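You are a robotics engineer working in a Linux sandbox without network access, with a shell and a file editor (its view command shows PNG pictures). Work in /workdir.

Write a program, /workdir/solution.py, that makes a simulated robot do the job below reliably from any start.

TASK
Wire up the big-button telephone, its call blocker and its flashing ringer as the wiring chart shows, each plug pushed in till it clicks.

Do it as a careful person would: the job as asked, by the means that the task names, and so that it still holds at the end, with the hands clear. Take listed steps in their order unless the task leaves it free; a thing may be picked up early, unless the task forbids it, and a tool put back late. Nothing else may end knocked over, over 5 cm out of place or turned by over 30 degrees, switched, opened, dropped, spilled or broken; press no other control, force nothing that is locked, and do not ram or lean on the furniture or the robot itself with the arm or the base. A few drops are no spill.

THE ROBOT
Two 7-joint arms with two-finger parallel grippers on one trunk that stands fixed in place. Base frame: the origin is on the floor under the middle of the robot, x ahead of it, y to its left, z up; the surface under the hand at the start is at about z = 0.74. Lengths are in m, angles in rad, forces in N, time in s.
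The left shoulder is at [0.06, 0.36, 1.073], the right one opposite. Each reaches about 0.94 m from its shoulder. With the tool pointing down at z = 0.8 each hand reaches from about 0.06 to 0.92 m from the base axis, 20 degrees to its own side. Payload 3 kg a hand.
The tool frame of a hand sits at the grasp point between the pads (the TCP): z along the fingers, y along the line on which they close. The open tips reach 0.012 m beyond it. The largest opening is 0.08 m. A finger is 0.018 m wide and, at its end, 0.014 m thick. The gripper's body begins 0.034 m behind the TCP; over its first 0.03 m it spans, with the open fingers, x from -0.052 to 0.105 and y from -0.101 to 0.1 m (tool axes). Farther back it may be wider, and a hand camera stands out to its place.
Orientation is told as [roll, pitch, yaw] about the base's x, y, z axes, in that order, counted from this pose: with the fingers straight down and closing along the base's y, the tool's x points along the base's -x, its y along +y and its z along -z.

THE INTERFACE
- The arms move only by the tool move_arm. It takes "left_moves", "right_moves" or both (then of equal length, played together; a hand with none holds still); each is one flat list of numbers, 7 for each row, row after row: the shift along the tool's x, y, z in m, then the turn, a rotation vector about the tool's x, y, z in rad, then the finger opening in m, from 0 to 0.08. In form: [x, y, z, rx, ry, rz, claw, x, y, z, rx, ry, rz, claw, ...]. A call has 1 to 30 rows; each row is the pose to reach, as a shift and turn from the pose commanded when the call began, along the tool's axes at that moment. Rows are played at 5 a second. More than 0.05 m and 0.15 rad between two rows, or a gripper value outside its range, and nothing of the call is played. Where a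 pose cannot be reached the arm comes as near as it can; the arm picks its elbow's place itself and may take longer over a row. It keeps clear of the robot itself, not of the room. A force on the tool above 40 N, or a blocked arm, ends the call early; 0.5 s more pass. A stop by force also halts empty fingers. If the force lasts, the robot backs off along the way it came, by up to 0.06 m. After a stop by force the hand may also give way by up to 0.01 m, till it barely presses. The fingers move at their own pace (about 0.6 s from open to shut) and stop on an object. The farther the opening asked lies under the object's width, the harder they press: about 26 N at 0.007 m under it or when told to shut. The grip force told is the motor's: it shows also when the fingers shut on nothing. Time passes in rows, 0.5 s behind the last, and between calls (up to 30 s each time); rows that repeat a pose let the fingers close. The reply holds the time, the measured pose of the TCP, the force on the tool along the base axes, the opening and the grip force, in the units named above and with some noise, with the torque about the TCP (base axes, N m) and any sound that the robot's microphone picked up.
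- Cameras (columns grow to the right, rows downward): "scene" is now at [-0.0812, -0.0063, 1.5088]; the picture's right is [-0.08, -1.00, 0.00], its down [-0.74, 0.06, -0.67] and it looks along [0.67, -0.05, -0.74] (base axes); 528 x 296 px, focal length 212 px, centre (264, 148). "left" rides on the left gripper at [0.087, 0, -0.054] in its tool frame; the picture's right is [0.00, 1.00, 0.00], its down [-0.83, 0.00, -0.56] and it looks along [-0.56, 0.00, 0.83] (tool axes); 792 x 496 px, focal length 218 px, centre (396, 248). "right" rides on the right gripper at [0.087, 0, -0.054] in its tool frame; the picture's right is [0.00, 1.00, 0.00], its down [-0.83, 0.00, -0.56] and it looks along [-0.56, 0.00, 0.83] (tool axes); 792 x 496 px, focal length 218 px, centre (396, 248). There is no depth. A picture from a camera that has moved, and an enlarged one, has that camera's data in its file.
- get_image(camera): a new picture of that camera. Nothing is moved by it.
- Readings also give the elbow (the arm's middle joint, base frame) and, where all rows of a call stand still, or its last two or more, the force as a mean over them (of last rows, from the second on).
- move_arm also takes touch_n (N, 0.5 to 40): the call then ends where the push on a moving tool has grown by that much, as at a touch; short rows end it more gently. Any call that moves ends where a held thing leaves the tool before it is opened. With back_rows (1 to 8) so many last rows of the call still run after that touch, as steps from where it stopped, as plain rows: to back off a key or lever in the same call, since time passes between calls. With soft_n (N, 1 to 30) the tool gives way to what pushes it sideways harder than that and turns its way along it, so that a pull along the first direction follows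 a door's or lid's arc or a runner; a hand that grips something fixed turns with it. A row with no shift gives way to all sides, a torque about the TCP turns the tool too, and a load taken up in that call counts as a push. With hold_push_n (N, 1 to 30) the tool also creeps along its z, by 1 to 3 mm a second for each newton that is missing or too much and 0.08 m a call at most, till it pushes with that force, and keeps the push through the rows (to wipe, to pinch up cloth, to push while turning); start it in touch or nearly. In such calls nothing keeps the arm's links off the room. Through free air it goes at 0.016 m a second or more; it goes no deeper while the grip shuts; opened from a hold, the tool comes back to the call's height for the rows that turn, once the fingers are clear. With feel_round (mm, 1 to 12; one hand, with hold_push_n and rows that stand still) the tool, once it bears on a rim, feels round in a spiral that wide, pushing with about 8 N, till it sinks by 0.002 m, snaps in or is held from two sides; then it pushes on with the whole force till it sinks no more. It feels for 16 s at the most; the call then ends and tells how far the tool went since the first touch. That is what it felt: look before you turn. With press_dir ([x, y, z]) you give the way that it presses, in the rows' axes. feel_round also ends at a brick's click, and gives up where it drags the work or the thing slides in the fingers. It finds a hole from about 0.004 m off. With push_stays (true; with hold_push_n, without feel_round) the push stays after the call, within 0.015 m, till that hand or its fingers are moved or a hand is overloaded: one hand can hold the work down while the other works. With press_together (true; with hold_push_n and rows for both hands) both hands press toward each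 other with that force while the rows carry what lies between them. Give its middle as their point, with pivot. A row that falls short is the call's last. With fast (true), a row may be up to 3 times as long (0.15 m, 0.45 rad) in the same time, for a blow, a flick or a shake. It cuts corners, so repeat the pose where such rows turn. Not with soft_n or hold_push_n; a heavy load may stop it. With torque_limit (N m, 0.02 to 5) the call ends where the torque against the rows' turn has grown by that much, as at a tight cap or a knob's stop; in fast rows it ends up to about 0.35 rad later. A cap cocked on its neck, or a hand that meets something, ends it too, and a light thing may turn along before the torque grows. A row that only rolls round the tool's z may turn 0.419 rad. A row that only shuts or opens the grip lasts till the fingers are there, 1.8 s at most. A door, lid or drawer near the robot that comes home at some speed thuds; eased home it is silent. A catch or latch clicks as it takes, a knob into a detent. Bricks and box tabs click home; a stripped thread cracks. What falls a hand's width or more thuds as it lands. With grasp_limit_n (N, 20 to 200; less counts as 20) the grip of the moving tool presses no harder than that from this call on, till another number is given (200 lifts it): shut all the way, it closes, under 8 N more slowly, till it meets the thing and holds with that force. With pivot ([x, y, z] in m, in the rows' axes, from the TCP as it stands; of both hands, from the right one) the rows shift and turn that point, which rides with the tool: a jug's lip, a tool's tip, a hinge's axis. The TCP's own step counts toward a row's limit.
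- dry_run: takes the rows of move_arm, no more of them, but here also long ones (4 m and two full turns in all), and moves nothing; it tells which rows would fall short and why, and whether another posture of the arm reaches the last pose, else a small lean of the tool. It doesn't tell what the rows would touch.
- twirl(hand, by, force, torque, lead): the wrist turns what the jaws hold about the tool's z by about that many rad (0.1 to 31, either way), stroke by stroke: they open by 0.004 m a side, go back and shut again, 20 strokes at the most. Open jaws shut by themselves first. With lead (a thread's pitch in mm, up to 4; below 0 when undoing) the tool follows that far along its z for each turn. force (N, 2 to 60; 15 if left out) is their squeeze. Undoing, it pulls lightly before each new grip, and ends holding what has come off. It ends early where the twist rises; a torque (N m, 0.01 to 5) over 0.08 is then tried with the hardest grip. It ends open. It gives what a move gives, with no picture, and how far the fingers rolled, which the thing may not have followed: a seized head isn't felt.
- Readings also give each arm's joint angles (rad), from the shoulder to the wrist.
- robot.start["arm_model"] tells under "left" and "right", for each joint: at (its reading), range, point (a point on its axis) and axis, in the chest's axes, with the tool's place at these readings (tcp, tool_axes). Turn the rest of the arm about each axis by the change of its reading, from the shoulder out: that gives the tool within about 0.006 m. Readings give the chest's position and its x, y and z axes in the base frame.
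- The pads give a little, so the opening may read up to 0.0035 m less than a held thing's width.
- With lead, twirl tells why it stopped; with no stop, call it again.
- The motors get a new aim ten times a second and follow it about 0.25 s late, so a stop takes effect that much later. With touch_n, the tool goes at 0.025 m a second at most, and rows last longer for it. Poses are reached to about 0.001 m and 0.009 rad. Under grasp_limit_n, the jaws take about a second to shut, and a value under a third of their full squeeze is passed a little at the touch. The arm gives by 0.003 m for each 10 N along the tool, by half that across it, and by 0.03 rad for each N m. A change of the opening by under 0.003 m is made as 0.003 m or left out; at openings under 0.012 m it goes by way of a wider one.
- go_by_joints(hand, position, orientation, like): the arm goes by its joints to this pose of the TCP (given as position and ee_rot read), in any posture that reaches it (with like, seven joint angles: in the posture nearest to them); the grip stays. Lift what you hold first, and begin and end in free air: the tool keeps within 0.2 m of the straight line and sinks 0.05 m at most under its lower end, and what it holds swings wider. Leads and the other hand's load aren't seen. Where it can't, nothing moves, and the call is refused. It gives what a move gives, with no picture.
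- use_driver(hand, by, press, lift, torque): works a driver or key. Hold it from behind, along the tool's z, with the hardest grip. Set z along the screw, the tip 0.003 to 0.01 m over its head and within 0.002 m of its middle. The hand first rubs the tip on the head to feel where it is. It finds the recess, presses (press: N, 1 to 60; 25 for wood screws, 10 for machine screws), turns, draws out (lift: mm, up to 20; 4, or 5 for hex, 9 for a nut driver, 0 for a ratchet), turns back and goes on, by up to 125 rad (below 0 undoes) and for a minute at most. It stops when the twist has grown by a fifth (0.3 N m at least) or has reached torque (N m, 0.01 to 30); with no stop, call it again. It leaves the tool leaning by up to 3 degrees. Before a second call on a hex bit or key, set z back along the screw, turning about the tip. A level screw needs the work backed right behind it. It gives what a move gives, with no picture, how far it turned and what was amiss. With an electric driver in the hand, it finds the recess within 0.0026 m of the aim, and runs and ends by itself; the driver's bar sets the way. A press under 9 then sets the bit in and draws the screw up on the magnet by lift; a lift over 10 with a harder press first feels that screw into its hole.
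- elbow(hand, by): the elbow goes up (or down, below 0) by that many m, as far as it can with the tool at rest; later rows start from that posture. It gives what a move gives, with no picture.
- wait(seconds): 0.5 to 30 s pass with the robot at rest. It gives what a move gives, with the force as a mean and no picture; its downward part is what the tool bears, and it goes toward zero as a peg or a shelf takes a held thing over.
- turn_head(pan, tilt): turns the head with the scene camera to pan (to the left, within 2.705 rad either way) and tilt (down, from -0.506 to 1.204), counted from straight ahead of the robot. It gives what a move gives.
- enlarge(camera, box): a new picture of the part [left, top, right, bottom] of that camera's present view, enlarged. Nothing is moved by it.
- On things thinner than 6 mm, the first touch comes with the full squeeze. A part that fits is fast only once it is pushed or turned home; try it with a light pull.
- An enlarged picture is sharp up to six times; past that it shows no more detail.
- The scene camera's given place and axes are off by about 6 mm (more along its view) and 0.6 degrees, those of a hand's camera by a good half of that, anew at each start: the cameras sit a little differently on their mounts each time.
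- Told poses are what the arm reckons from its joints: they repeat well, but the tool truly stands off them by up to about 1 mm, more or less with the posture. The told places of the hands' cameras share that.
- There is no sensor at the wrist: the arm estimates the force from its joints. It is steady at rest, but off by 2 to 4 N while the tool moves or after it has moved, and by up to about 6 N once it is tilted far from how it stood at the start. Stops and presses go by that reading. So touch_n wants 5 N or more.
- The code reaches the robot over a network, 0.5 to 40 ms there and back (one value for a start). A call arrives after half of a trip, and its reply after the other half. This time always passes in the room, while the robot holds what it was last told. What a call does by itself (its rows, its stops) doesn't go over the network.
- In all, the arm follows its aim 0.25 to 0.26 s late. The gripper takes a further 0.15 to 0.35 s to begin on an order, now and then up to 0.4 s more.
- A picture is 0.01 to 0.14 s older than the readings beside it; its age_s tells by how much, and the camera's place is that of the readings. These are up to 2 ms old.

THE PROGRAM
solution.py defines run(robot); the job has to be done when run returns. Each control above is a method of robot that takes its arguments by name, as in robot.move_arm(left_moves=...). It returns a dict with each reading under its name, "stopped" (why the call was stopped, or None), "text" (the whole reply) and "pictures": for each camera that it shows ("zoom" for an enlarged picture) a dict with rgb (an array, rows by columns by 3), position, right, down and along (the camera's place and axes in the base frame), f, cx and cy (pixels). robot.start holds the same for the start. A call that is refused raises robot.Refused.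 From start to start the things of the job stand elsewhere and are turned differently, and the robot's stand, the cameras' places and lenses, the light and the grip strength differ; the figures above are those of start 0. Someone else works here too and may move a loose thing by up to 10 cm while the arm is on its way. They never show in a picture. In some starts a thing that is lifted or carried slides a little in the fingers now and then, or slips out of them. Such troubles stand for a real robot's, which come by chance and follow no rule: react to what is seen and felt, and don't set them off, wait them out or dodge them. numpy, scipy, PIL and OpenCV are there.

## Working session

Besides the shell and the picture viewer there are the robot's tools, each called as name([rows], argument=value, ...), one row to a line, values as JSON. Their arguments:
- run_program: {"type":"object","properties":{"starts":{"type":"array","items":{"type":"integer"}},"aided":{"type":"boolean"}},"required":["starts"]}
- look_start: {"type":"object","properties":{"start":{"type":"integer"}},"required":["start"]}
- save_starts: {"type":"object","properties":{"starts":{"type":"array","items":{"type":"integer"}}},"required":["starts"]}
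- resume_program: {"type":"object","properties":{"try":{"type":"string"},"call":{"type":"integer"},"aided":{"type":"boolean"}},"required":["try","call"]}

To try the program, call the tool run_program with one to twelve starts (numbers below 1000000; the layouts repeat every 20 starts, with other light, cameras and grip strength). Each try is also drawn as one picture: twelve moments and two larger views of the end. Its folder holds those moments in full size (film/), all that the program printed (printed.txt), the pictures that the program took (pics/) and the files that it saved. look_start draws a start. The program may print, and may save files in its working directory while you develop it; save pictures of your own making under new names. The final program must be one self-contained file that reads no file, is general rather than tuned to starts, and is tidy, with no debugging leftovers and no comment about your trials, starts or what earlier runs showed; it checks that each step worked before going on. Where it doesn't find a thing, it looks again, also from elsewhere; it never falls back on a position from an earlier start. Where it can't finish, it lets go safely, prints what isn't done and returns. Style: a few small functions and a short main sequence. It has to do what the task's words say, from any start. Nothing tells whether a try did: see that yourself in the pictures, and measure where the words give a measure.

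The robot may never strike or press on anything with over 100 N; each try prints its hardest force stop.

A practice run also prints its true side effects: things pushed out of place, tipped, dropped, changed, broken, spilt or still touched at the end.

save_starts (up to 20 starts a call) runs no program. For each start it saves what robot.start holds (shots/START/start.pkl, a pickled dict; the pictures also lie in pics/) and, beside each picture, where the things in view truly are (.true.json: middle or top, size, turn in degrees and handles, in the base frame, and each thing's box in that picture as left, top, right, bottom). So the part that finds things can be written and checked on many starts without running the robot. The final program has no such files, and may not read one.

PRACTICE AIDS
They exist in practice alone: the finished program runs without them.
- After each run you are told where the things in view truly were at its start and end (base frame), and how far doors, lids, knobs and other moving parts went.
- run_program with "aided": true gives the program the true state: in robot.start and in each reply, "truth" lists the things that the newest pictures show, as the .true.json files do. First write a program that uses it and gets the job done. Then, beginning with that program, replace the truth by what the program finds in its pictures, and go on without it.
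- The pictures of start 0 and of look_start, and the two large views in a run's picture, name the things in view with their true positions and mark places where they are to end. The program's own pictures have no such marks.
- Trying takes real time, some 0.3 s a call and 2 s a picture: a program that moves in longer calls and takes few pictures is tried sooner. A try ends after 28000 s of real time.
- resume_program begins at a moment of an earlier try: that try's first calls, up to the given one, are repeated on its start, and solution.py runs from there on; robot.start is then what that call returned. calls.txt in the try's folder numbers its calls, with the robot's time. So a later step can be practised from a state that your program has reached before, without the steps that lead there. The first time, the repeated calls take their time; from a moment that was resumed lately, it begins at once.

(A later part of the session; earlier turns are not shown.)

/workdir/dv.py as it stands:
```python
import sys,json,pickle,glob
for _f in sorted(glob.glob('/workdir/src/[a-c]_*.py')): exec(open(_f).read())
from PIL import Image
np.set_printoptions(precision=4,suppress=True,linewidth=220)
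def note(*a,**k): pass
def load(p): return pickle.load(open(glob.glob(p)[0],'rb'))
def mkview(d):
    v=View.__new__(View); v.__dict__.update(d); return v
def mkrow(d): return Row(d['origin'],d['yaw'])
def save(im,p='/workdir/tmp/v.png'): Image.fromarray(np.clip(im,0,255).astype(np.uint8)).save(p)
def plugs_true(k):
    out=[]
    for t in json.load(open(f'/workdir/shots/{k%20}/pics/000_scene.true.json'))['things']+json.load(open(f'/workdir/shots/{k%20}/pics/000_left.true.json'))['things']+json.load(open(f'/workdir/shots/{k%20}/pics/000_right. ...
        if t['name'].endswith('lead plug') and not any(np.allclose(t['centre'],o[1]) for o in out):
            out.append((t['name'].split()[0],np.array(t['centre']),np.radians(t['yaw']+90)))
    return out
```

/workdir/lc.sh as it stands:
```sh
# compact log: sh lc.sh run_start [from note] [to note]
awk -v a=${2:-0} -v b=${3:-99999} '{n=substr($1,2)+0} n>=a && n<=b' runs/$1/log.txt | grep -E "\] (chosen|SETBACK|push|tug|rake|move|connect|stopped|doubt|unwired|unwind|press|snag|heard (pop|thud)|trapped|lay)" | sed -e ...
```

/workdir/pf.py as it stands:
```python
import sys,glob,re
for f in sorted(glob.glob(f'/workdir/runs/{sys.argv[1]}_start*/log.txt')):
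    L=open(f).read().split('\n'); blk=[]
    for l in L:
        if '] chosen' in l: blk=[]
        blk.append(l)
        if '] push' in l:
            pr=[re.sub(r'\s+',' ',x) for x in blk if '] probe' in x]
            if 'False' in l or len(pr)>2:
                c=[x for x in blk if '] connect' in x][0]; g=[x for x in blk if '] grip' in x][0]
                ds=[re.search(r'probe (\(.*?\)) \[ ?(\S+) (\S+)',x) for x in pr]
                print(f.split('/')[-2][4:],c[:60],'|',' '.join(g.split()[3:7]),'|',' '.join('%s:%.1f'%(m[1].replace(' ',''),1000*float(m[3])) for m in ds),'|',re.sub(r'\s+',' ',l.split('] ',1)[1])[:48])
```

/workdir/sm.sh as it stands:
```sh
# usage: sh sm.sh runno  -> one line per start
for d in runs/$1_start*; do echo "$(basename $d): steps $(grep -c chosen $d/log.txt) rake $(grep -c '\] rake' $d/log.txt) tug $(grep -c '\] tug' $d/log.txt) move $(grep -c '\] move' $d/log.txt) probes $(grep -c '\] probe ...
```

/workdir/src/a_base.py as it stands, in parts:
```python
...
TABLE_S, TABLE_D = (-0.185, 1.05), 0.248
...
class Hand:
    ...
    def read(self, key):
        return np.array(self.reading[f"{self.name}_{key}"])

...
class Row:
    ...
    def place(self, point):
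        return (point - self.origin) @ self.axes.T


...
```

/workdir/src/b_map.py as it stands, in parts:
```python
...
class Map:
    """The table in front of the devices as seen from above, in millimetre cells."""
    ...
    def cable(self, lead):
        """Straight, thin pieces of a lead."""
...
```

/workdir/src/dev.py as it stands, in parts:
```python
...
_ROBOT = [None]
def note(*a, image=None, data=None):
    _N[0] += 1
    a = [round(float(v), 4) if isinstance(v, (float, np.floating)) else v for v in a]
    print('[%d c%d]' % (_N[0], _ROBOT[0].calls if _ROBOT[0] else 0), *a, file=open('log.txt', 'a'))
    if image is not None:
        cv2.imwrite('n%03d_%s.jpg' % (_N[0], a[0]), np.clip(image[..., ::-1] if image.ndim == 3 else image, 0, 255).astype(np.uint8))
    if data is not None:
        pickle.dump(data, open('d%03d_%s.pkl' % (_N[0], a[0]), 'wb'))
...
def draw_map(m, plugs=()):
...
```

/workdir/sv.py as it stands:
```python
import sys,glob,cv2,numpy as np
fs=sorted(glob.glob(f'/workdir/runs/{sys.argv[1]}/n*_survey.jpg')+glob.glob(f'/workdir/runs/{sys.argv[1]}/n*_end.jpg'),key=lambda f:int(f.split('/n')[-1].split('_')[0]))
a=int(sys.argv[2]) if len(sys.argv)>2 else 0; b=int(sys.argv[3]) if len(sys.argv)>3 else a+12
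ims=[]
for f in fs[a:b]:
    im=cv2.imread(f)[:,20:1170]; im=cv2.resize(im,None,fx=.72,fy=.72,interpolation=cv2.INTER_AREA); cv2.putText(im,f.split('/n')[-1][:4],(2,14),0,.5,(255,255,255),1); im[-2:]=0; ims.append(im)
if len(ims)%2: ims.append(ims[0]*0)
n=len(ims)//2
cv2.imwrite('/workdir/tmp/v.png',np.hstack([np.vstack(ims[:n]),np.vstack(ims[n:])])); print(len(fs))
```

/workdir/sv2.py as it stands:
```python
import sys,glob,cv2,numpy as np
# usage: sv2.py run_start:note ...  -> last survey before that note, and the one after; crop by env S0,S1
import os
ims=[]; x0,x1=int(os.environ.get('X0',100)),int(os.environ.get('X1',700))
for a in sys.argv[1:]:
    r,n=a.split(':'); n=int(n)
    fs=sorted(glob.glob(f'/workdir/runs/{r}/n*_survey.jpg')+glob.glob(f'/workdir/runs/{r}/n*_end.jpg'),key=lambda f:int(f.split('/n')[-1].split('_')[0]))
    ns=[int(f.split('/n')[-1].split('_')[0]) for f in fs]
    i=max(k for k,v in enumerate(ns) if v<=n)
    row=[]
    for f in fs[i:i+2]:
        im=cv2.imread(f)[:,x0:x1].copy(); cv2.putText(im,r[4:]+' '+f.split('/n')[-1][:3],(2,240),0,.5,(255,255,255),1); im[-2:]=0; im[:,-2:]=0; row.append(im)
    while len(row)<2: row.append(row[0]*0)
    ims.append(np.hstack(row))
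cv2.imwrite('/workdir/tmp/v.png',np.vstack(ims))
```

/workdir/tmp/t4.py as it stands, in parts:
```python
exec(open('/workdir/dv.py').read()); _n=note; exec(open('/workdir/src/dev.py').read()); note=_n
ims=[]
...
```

```bash
cd /workdir && python3 - <<'E'
import cv2,numpy as np,glob,json,re
fs=sorted(glob.glob('/workdir/runs/018_start9/pics/*_zoom.png'),key=lambda f:int(f.split('/')[-1].split('_')[0]))
exec(open('/workdir/dv.py').read())
views,row,phone,wired=load('/workdir/runs/018_start9/d093*'); row=mkrow(row)
L=open('/workdir/runs/018_start9/log.txt').read().split('\n')
cl=[l for l in L if '] close' in l]
# close looks: zoom pictures whose camera height is the hover height
out=[]
for f in fs:
    j=json.load(open(f[:-4]+'.json')); 
    out.append((f,j))
print(out[0][1].keys())
hov=[(f,j) for f,j in out if abs(j['position'][2]-0.9233)<0.004]
print(len(hov),len(cl))
ims=[]
for i in (5,6,8,9,10):
    im=cv2.imread(hov[i][0]); h,w=im.shape[:2]
    ims.append(cv2.resize(im[h//2-70:h//2+50,w//2-50:w//2+50],None,fx=3,fy=3,interpolation=cv2.INTER_CUBIC))
cv2.imwrite('/workdir/tmp/v.png',np.hstack(ims))
E
```

```text
dict_keys(['position', 'right', 'down', 'along', 'f', 'cx', 'cy', 'age_s'])
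22 22
```

View /workdir/tmp/v.png

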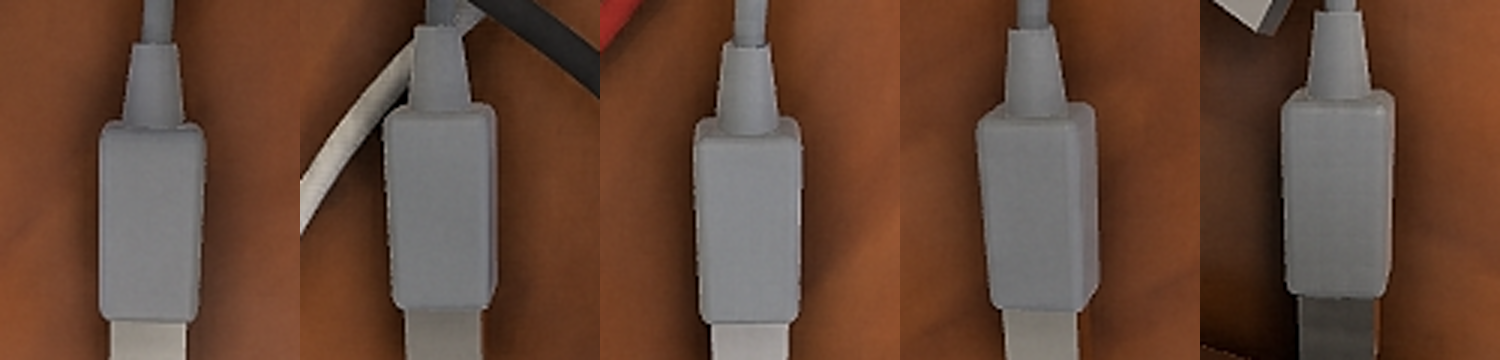

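```bash
cd /workdir && python3 - <<'E'
import cv2,numpy as np,glob,json,re
fs=sorted(glob.glob('/workdir/runs/018_start9/pics/*_zoom.png'),key=lambda f:int(f.split('/')[-1].split('_')[0]))
out=[(f,json.load(open(f[:-4]+'.json'))) for f in fs]
hov=[(f,j) for f,j in out if abs(j['position'][2]-0.9233)<0.004]
ims=[]
for i in (5,6,8,9,10,12,13):
    im=cv2.imread(hov[i][0]); h,w=im.shape[:2]
    ims.append(cv2.resize(im[h//2-40:h//2+85,w//2-36:w//2+36],None,fx=3,fy=3,interpolation=cv2.INTER_CUBIC))
cv2.imwrite('/workdir/tmp/v.png',np.hstack(ims))
E
sh lc.sh 018_start9 160 200; sed -n '/\[94 c341/,/\[107 c392/p' runs/018_start9/log.txt | grep -E "probe|push|grip|meet" | cut -c1-120
```

```text
 |unwind left [.956 .038 -.864 2.417 .031 .695 .
[163c578] blue [.767 .046 ] |rake blue [.767 .026 .015] .084 -.000 None
[167c596] blue [.768 .122 ] |connect right flashing ringer BELL .4 .004 |push True [-.001 .001 .000] 18.270 [-17.6 -.1 
[179c643] blue [.444 .125 1.273 |connect right telephone BELL .3 .005 |push True [-.000 -.019 -.000] 28.650 [-28.2 -4 |SETBACK the right hand did not arrive
[193c708] grey [.087 .013 ] |tug .985 [.090 .053 .006 ] .331 [.055 .102 .00 |SETBACK the fingers did not close on the grey 
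[200c730] white [.156 .059 ]
[98 c348] meet call blocker LINE 0.0 [0.1036 0.0003 0.0296]
[100 c356] grip -0.0002 0.0 0.0142 40.0 [0.1674 0.1535 0.0137]
[101 c363] probe (0, 0) [0.0004 0.0102 0.0012] [0.4 2.4 3.4]
[103 c375] push False [0.0008 0.0066 0.0006] 31.529 [-3.9  3.5  5.6]
```

View /workdir/tmp/v.png

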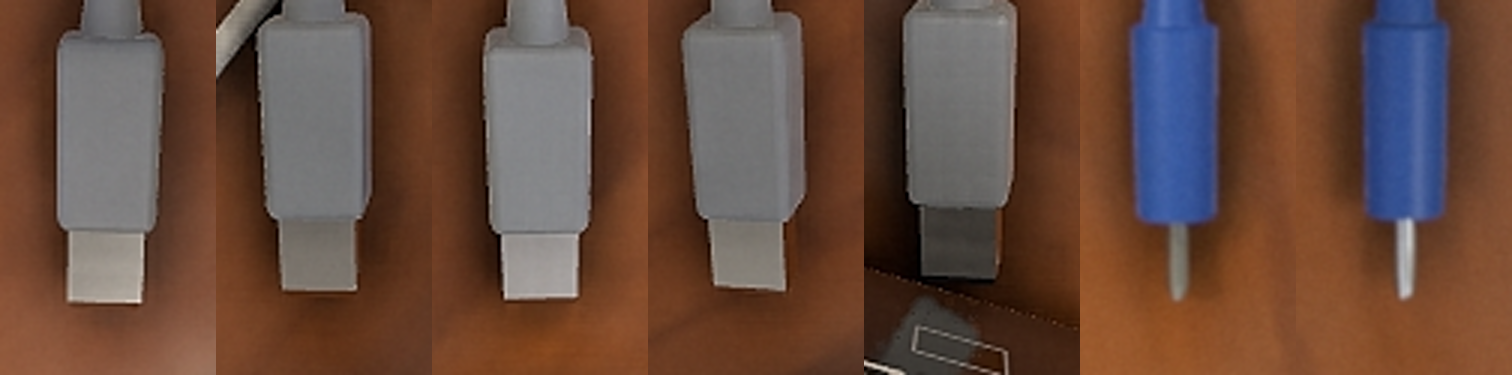

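```bash
cd /workdir
sh lc.sh 018_start3 0 200 | cut -c1-190; sh lc.sh 018_start2 0 330 | cut -c1-190 | grep -v -E "\|push True[^|]*$"
```

```text
[11c30] black [.331 .093 1.575 |connect left call blocker 6 V .3 .005 |SETBACK something is in the way of the fingers
[21c56] black [.331 .093 ] |SETBACK the black lead offers no hold
[25c68] blue [.462 .126 1.855 |connect right telephone BELL .3 .005 |push True [-.000 -.006 0. ] 14.087 [-13.9 2.5 
[37c119] blue [.752 .068 -.605 |connect right flashing ringer BELL .3 .003 |push True [-.000 -.000 -.000] 6.424 [-6.1 3.3 
[49c159] grey [.012 .169 ] |connect left line terminal LINE .12 .007 |push True [.000 -0. -.000] 9.089 [-8.4 .3 .8]
[61c199] grey [.227 .160 ] |connect left call blocker LINE .12 .007 |push True [.000 .000 -.000] 1.879 [-11. -.5 1.
[73c240] black [.331 .093 1.645 |connect left call blocker 6 V .4 .005 |heard thud |push True [-.000 .002 -.000] 13.773 [-11.8 -2.
[92c308] black [.435 .071 ] |connect right power block 6 V .12 .007 |push True [-.000 .000 -.000] 8.945 [-9. 0. 3.2
[104c350] red [.624 .139 ] |connect right flashing ringer 9 V .3 .005 |push True [-.000 .001 0. ] 12.114 [-12. 1.7 5.
[118c396] white [.175 .071 ] |rake white [.175 .052 .015] .095 .000 None
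[124c419] white [.182 .165 ] |connect left call blocker PHONE .12 .007 |push True [.000 -.002 .003] 28.822 [-17.6 1.6 
[140c480] white [.581 .096 ] |rake white [.581 .114 .015] .056 .007 None |SETBACK the right hand did not arrive
[148c504] red [.226 .209 1.558 |connect right power block 9 V .12 .007 |push True [-.000 .000 -.000] 14.094 [-14.3 -3.
[162c550] white [.581 .104 ] |rake white [.581 .113 .015] .057 .011 None |SETBACK the right hand did not arrive
[170c574] white [.582 .105 ] |tug 2.946 [.455 .132 .006 ] -1.504 [.334 .221  |SETBACK the white lead does not lie as it seem
[178c595] white [.582 .105 ] |rake white [.582 .113 .015] .058 .011 None |SETBACK the right hand did not arrive |unwind right [1.154 .082 -1.026 2.391 .099 .70
[187c620] white [.582 .105 -1.356 |rake white [.582 .114 .015] .057 .011 None |SETBACK the right hand did not arrive
[195c644] white [.583 .112 ] |rake white [.583 .113 .015] .057 .012 None |unwind right [1.143 .077 -1.019 2.395 .089 .70

[23c72] black [-.091 .039 ] |tug 7.487 [.201 .124 .006 ] .157 [.204 .094 .0 |SETBACK the fingers did not close on the black
[30c95] black [-.090 .039 ] |tug 7.489 [.201 .123 .006 ] .163 [.204 .093 .0 |SETBACK the fingers did not close on the black
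[37c117] black [-.090 .039 ] |tug 7.476 [.201 .124 .006 ] .175 [.204 .094 .0 |SETBACK the fingers did not close on the black
[44c139] black [-.090 .039 ] |tug 7.471 [.202 .124 .006 ] .165 [.204 .094 .0 |SETBACK the fingers did not close on the black
[51c161] black [-.090 .040 ] |tug 7.581 [.202 .126 .006 ] .156 [.205 .096 .0 |SETBACK the fingers did not close on the black
[58c184] black [1.046 .101 ] |tug 5.496 [1.031 .043 .006 ] .356 [.931 .033 . |SETBACK the black lead does not lie as it seem
[64c201] grey [-.026 .041 ] |rake grey [-.026 .021 .015] .09 .000 None
[68c219] black [.216 .295 ] |tug 3.003 [.205 .236 .006 ] .284 [.180 .181 .0
[74c244] black [1.034 .104 ] |tug 4.420 [1.031 .044 .006 ] .141 [.940 .086 . |SETBACK the black lead does not lie as it seem
[80c261] black [.261 .291 ] |tug 1.56 [.233 .237 .006 ] .582 [.236 .208 .00
[98c325] blue [.757 .063 ] |rake blue [.757 .043 .015] .068 -.000 None
[102c344] blue [.754 .127 ] |connect right flashing ringer BELL .3 .005 |push False [-.000 -.006 0. ] 35.71 [-35.5 -3.9 |SETBACK the right hand did not arrive
[210c749] blue [.445 .108 ] |connect right telephone BELL .3 .005 |SETBACK something is in the way of the fingers
[220c775] blue [.446 .103 ] |tug 1.014 [.479 .117 .006 ] 1.315 [.509 .120 .
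```

```bash
cd /workdir && python3 sv.py 018_start3 0 12
```

```text
31
```

View /workdir/tmp/v.png

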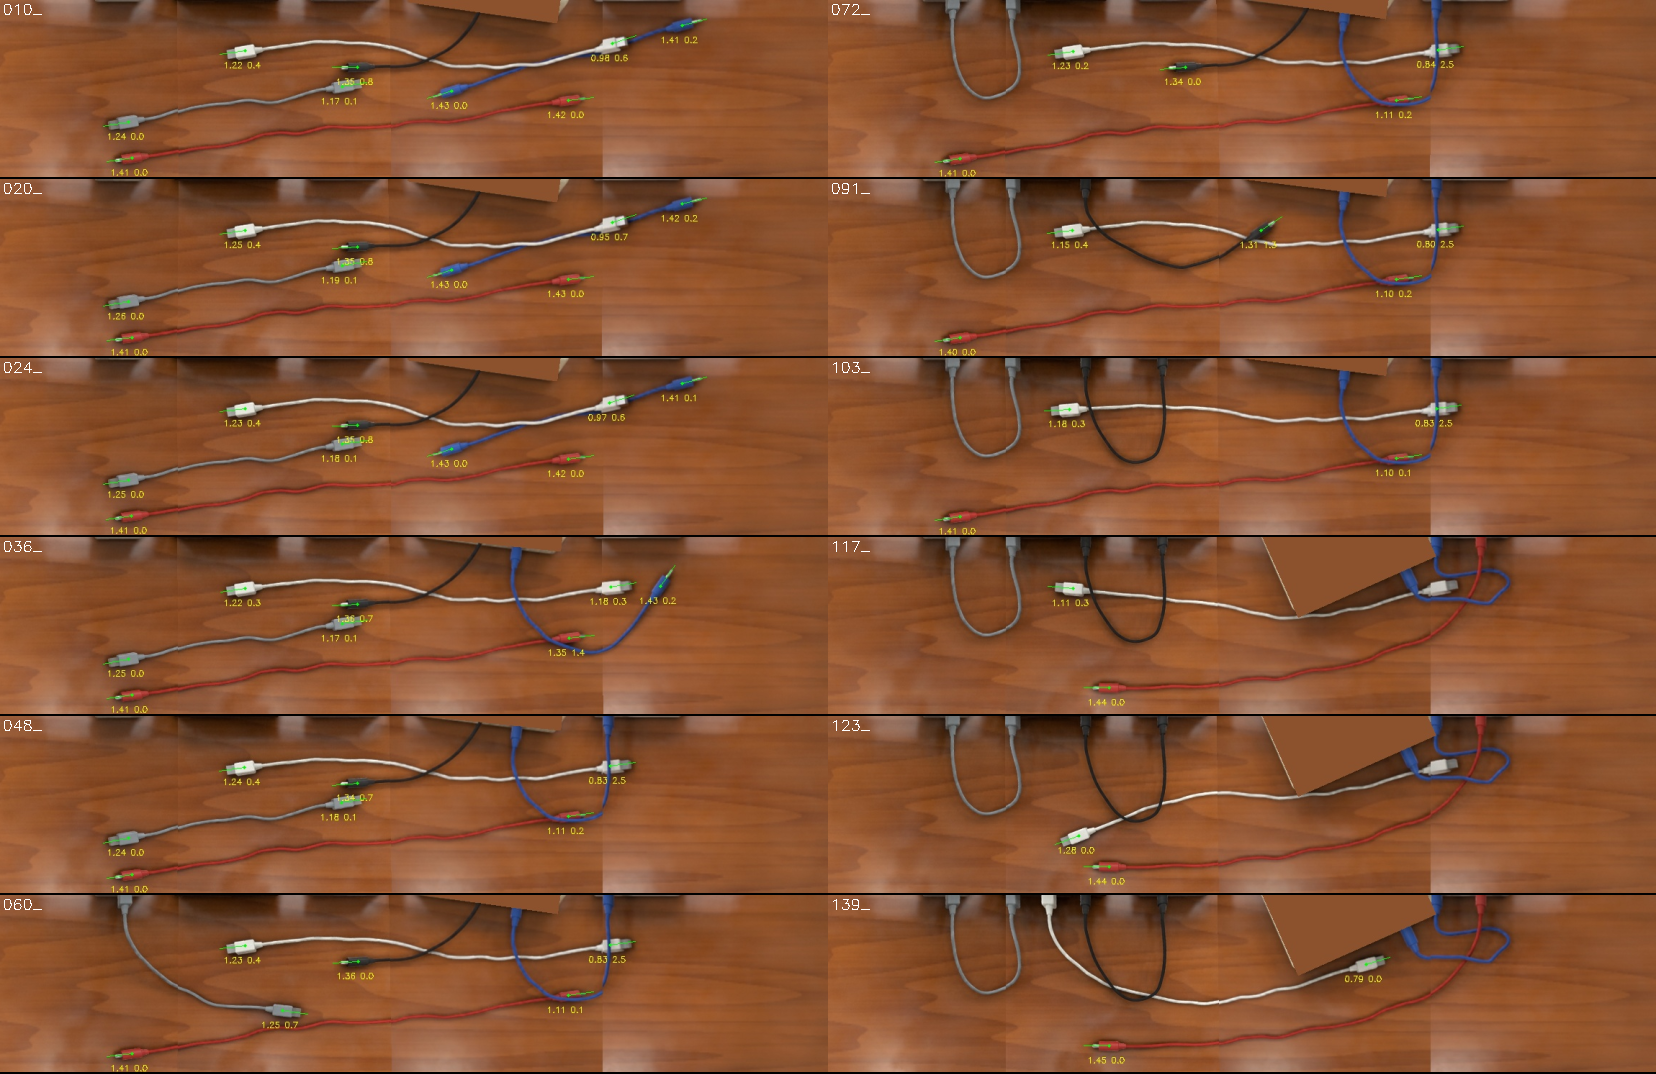

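```bash
cd /workdir
grep -h "\] grip" runs/018_*/log.txt | awk '$6<0.009 {printf "%s/%s ", $4,$6}'; echo; cat > tmp/t2.py <<'E'
exec(open('/workdir/dv.py').read())
exec(open('/workdir/src/dev.py').read().replace('def note','def note2'))
ims=[]
for p in ('018_start2/d022','018_start2/d057','018_start4/d022'):
    views,row,phone,wired=load(f'/workdir/runs/{p}*'); row=mkrow(row)
    m=Map([mkview(v) for v in views],row,mkrow(phone))
    a,b=draw_map(m)
    for pc in m.cable('black'):
        x,y=((row.place(pc.centre)[:2]-[TABLE_S[0],0])*1000).astype(int); cv2.circle(a,(int(x),int(y)),2,(0,255,0),-1)
    ims.append(a)
    if p.endswith('2/d022'): ims.append(b)
save(np.vstack(ims))
E
ls runs/018_start2/d0[25]* runs/018_start4/d02* | xargs -n1 basename | tr '\n' ' '; python3 tmp/t2.py
```

```text
-0.0005/0.0029 -0.0005/0.0029 -0.0006/0.0026 -0.0004/0.0029 -0.0006/0.0026 -0.0003/0.0022 -0.0002/0.0 -0.0002/0.0032 -0.0/0.0 -0.0001/0.0027 -0.0002/0.0027 0.0001/0.0 0.0006/0.0 0.0/0.0 0.0/0.0 0.0001/0.0 0.0008/0.0045 0.0007/0.0027 0.0008/0.0027 0.0006/0.0021 0.004/0.0027 0.0009/0.0021 0.0004/0.0 0.0005/0.0 0.0004/0.0 0.0003/0.0 0.0006/0.0 0.0003/0.0031 0.0004/0.0027 0.0001/0.0027 0.0002/0.0028 0.0/0.0032 0.0/0.003 -0.0001/0.0022 0.0002/0.0029 0.0/0.0029 -0.0001/0.0 0.0/0.0025 0.0/0.0 -0.0001/0.0022 -0.0001/0.0024 -0.0002/0.0028 -0.0002/0.0025 -0.0002/0.0028 -0.0005/0.0026 -0.0004/0.0 -0.0004/0.0 -0.0002/0.0022 -0.0002/0.0 
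d022_survey.pkl d029_survey.pkl d050_survey.pkl d057_survey.pkl d026_survey.pkl Traceback (most recent call last):
  File "/workdir/tmp/t2.py", line 5, in <module>
    views,row,phone,wired=load(f'/workdir/runs/{p}*'); row=mkrow(row)
                          ~~~~^^^^^^^^^^^^^^^^^^^^^^^
  File "<string>", line 6, in load
IndexError: list index out of range
```

View /workdir/tmp/v.png

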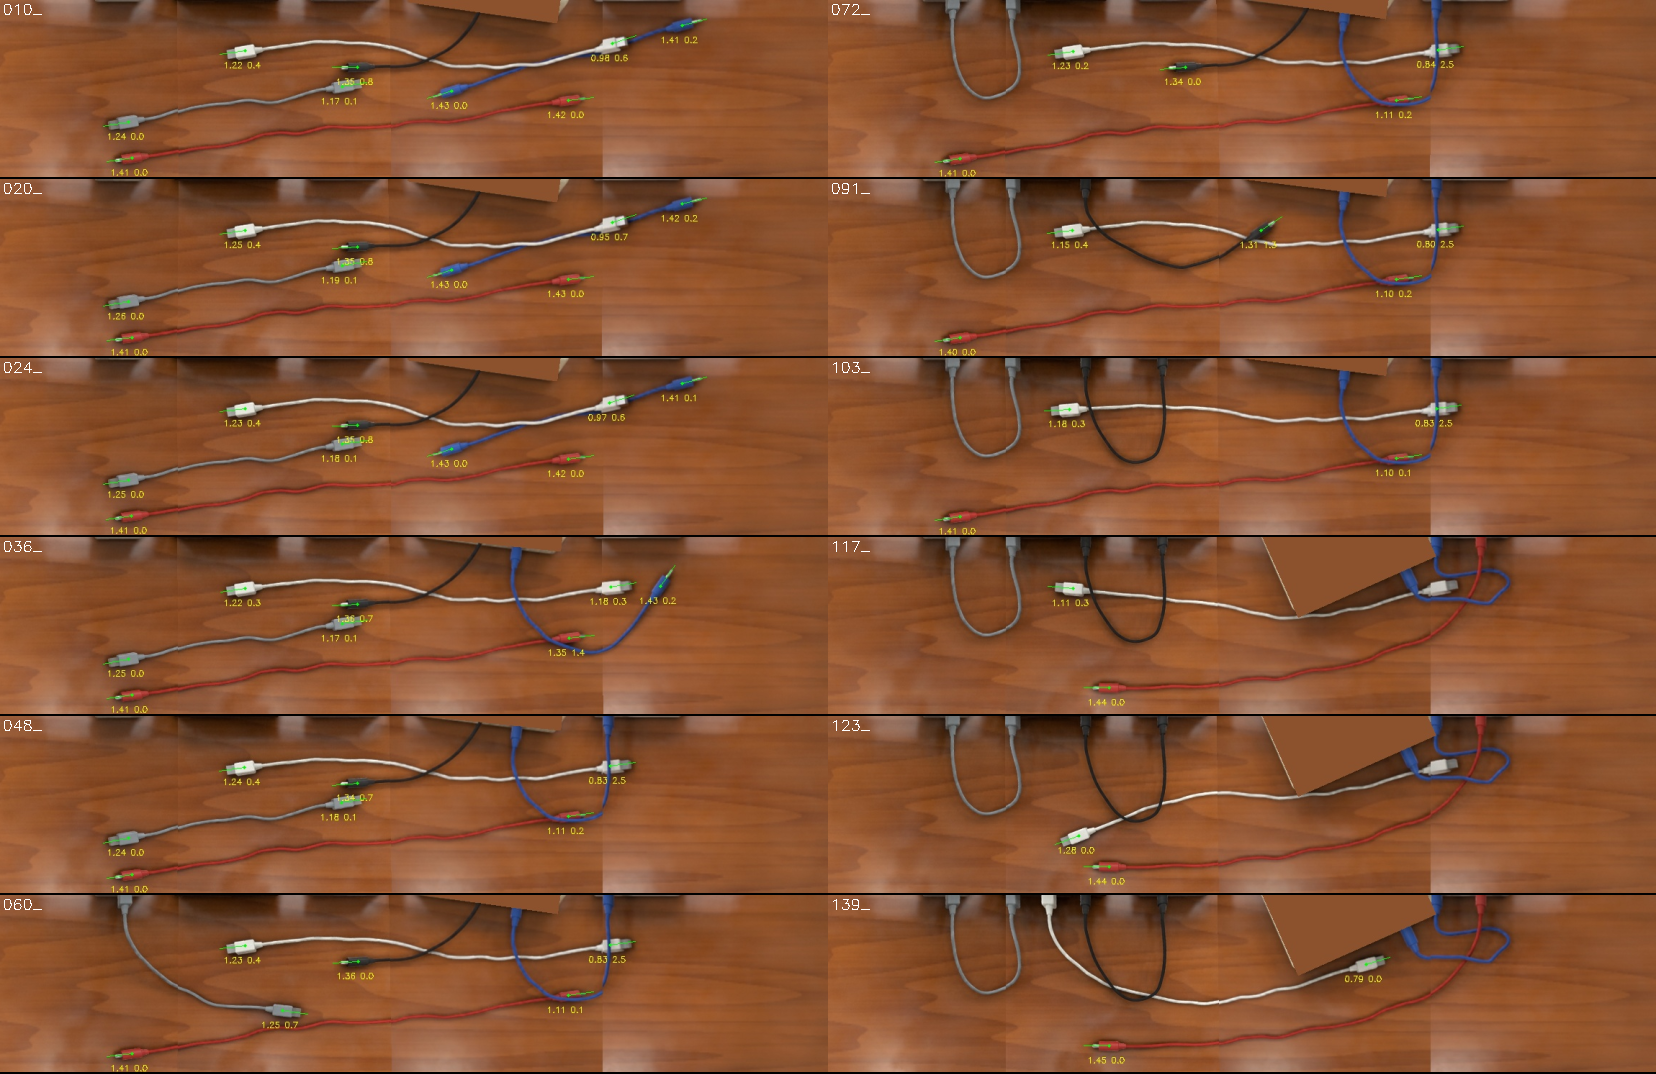

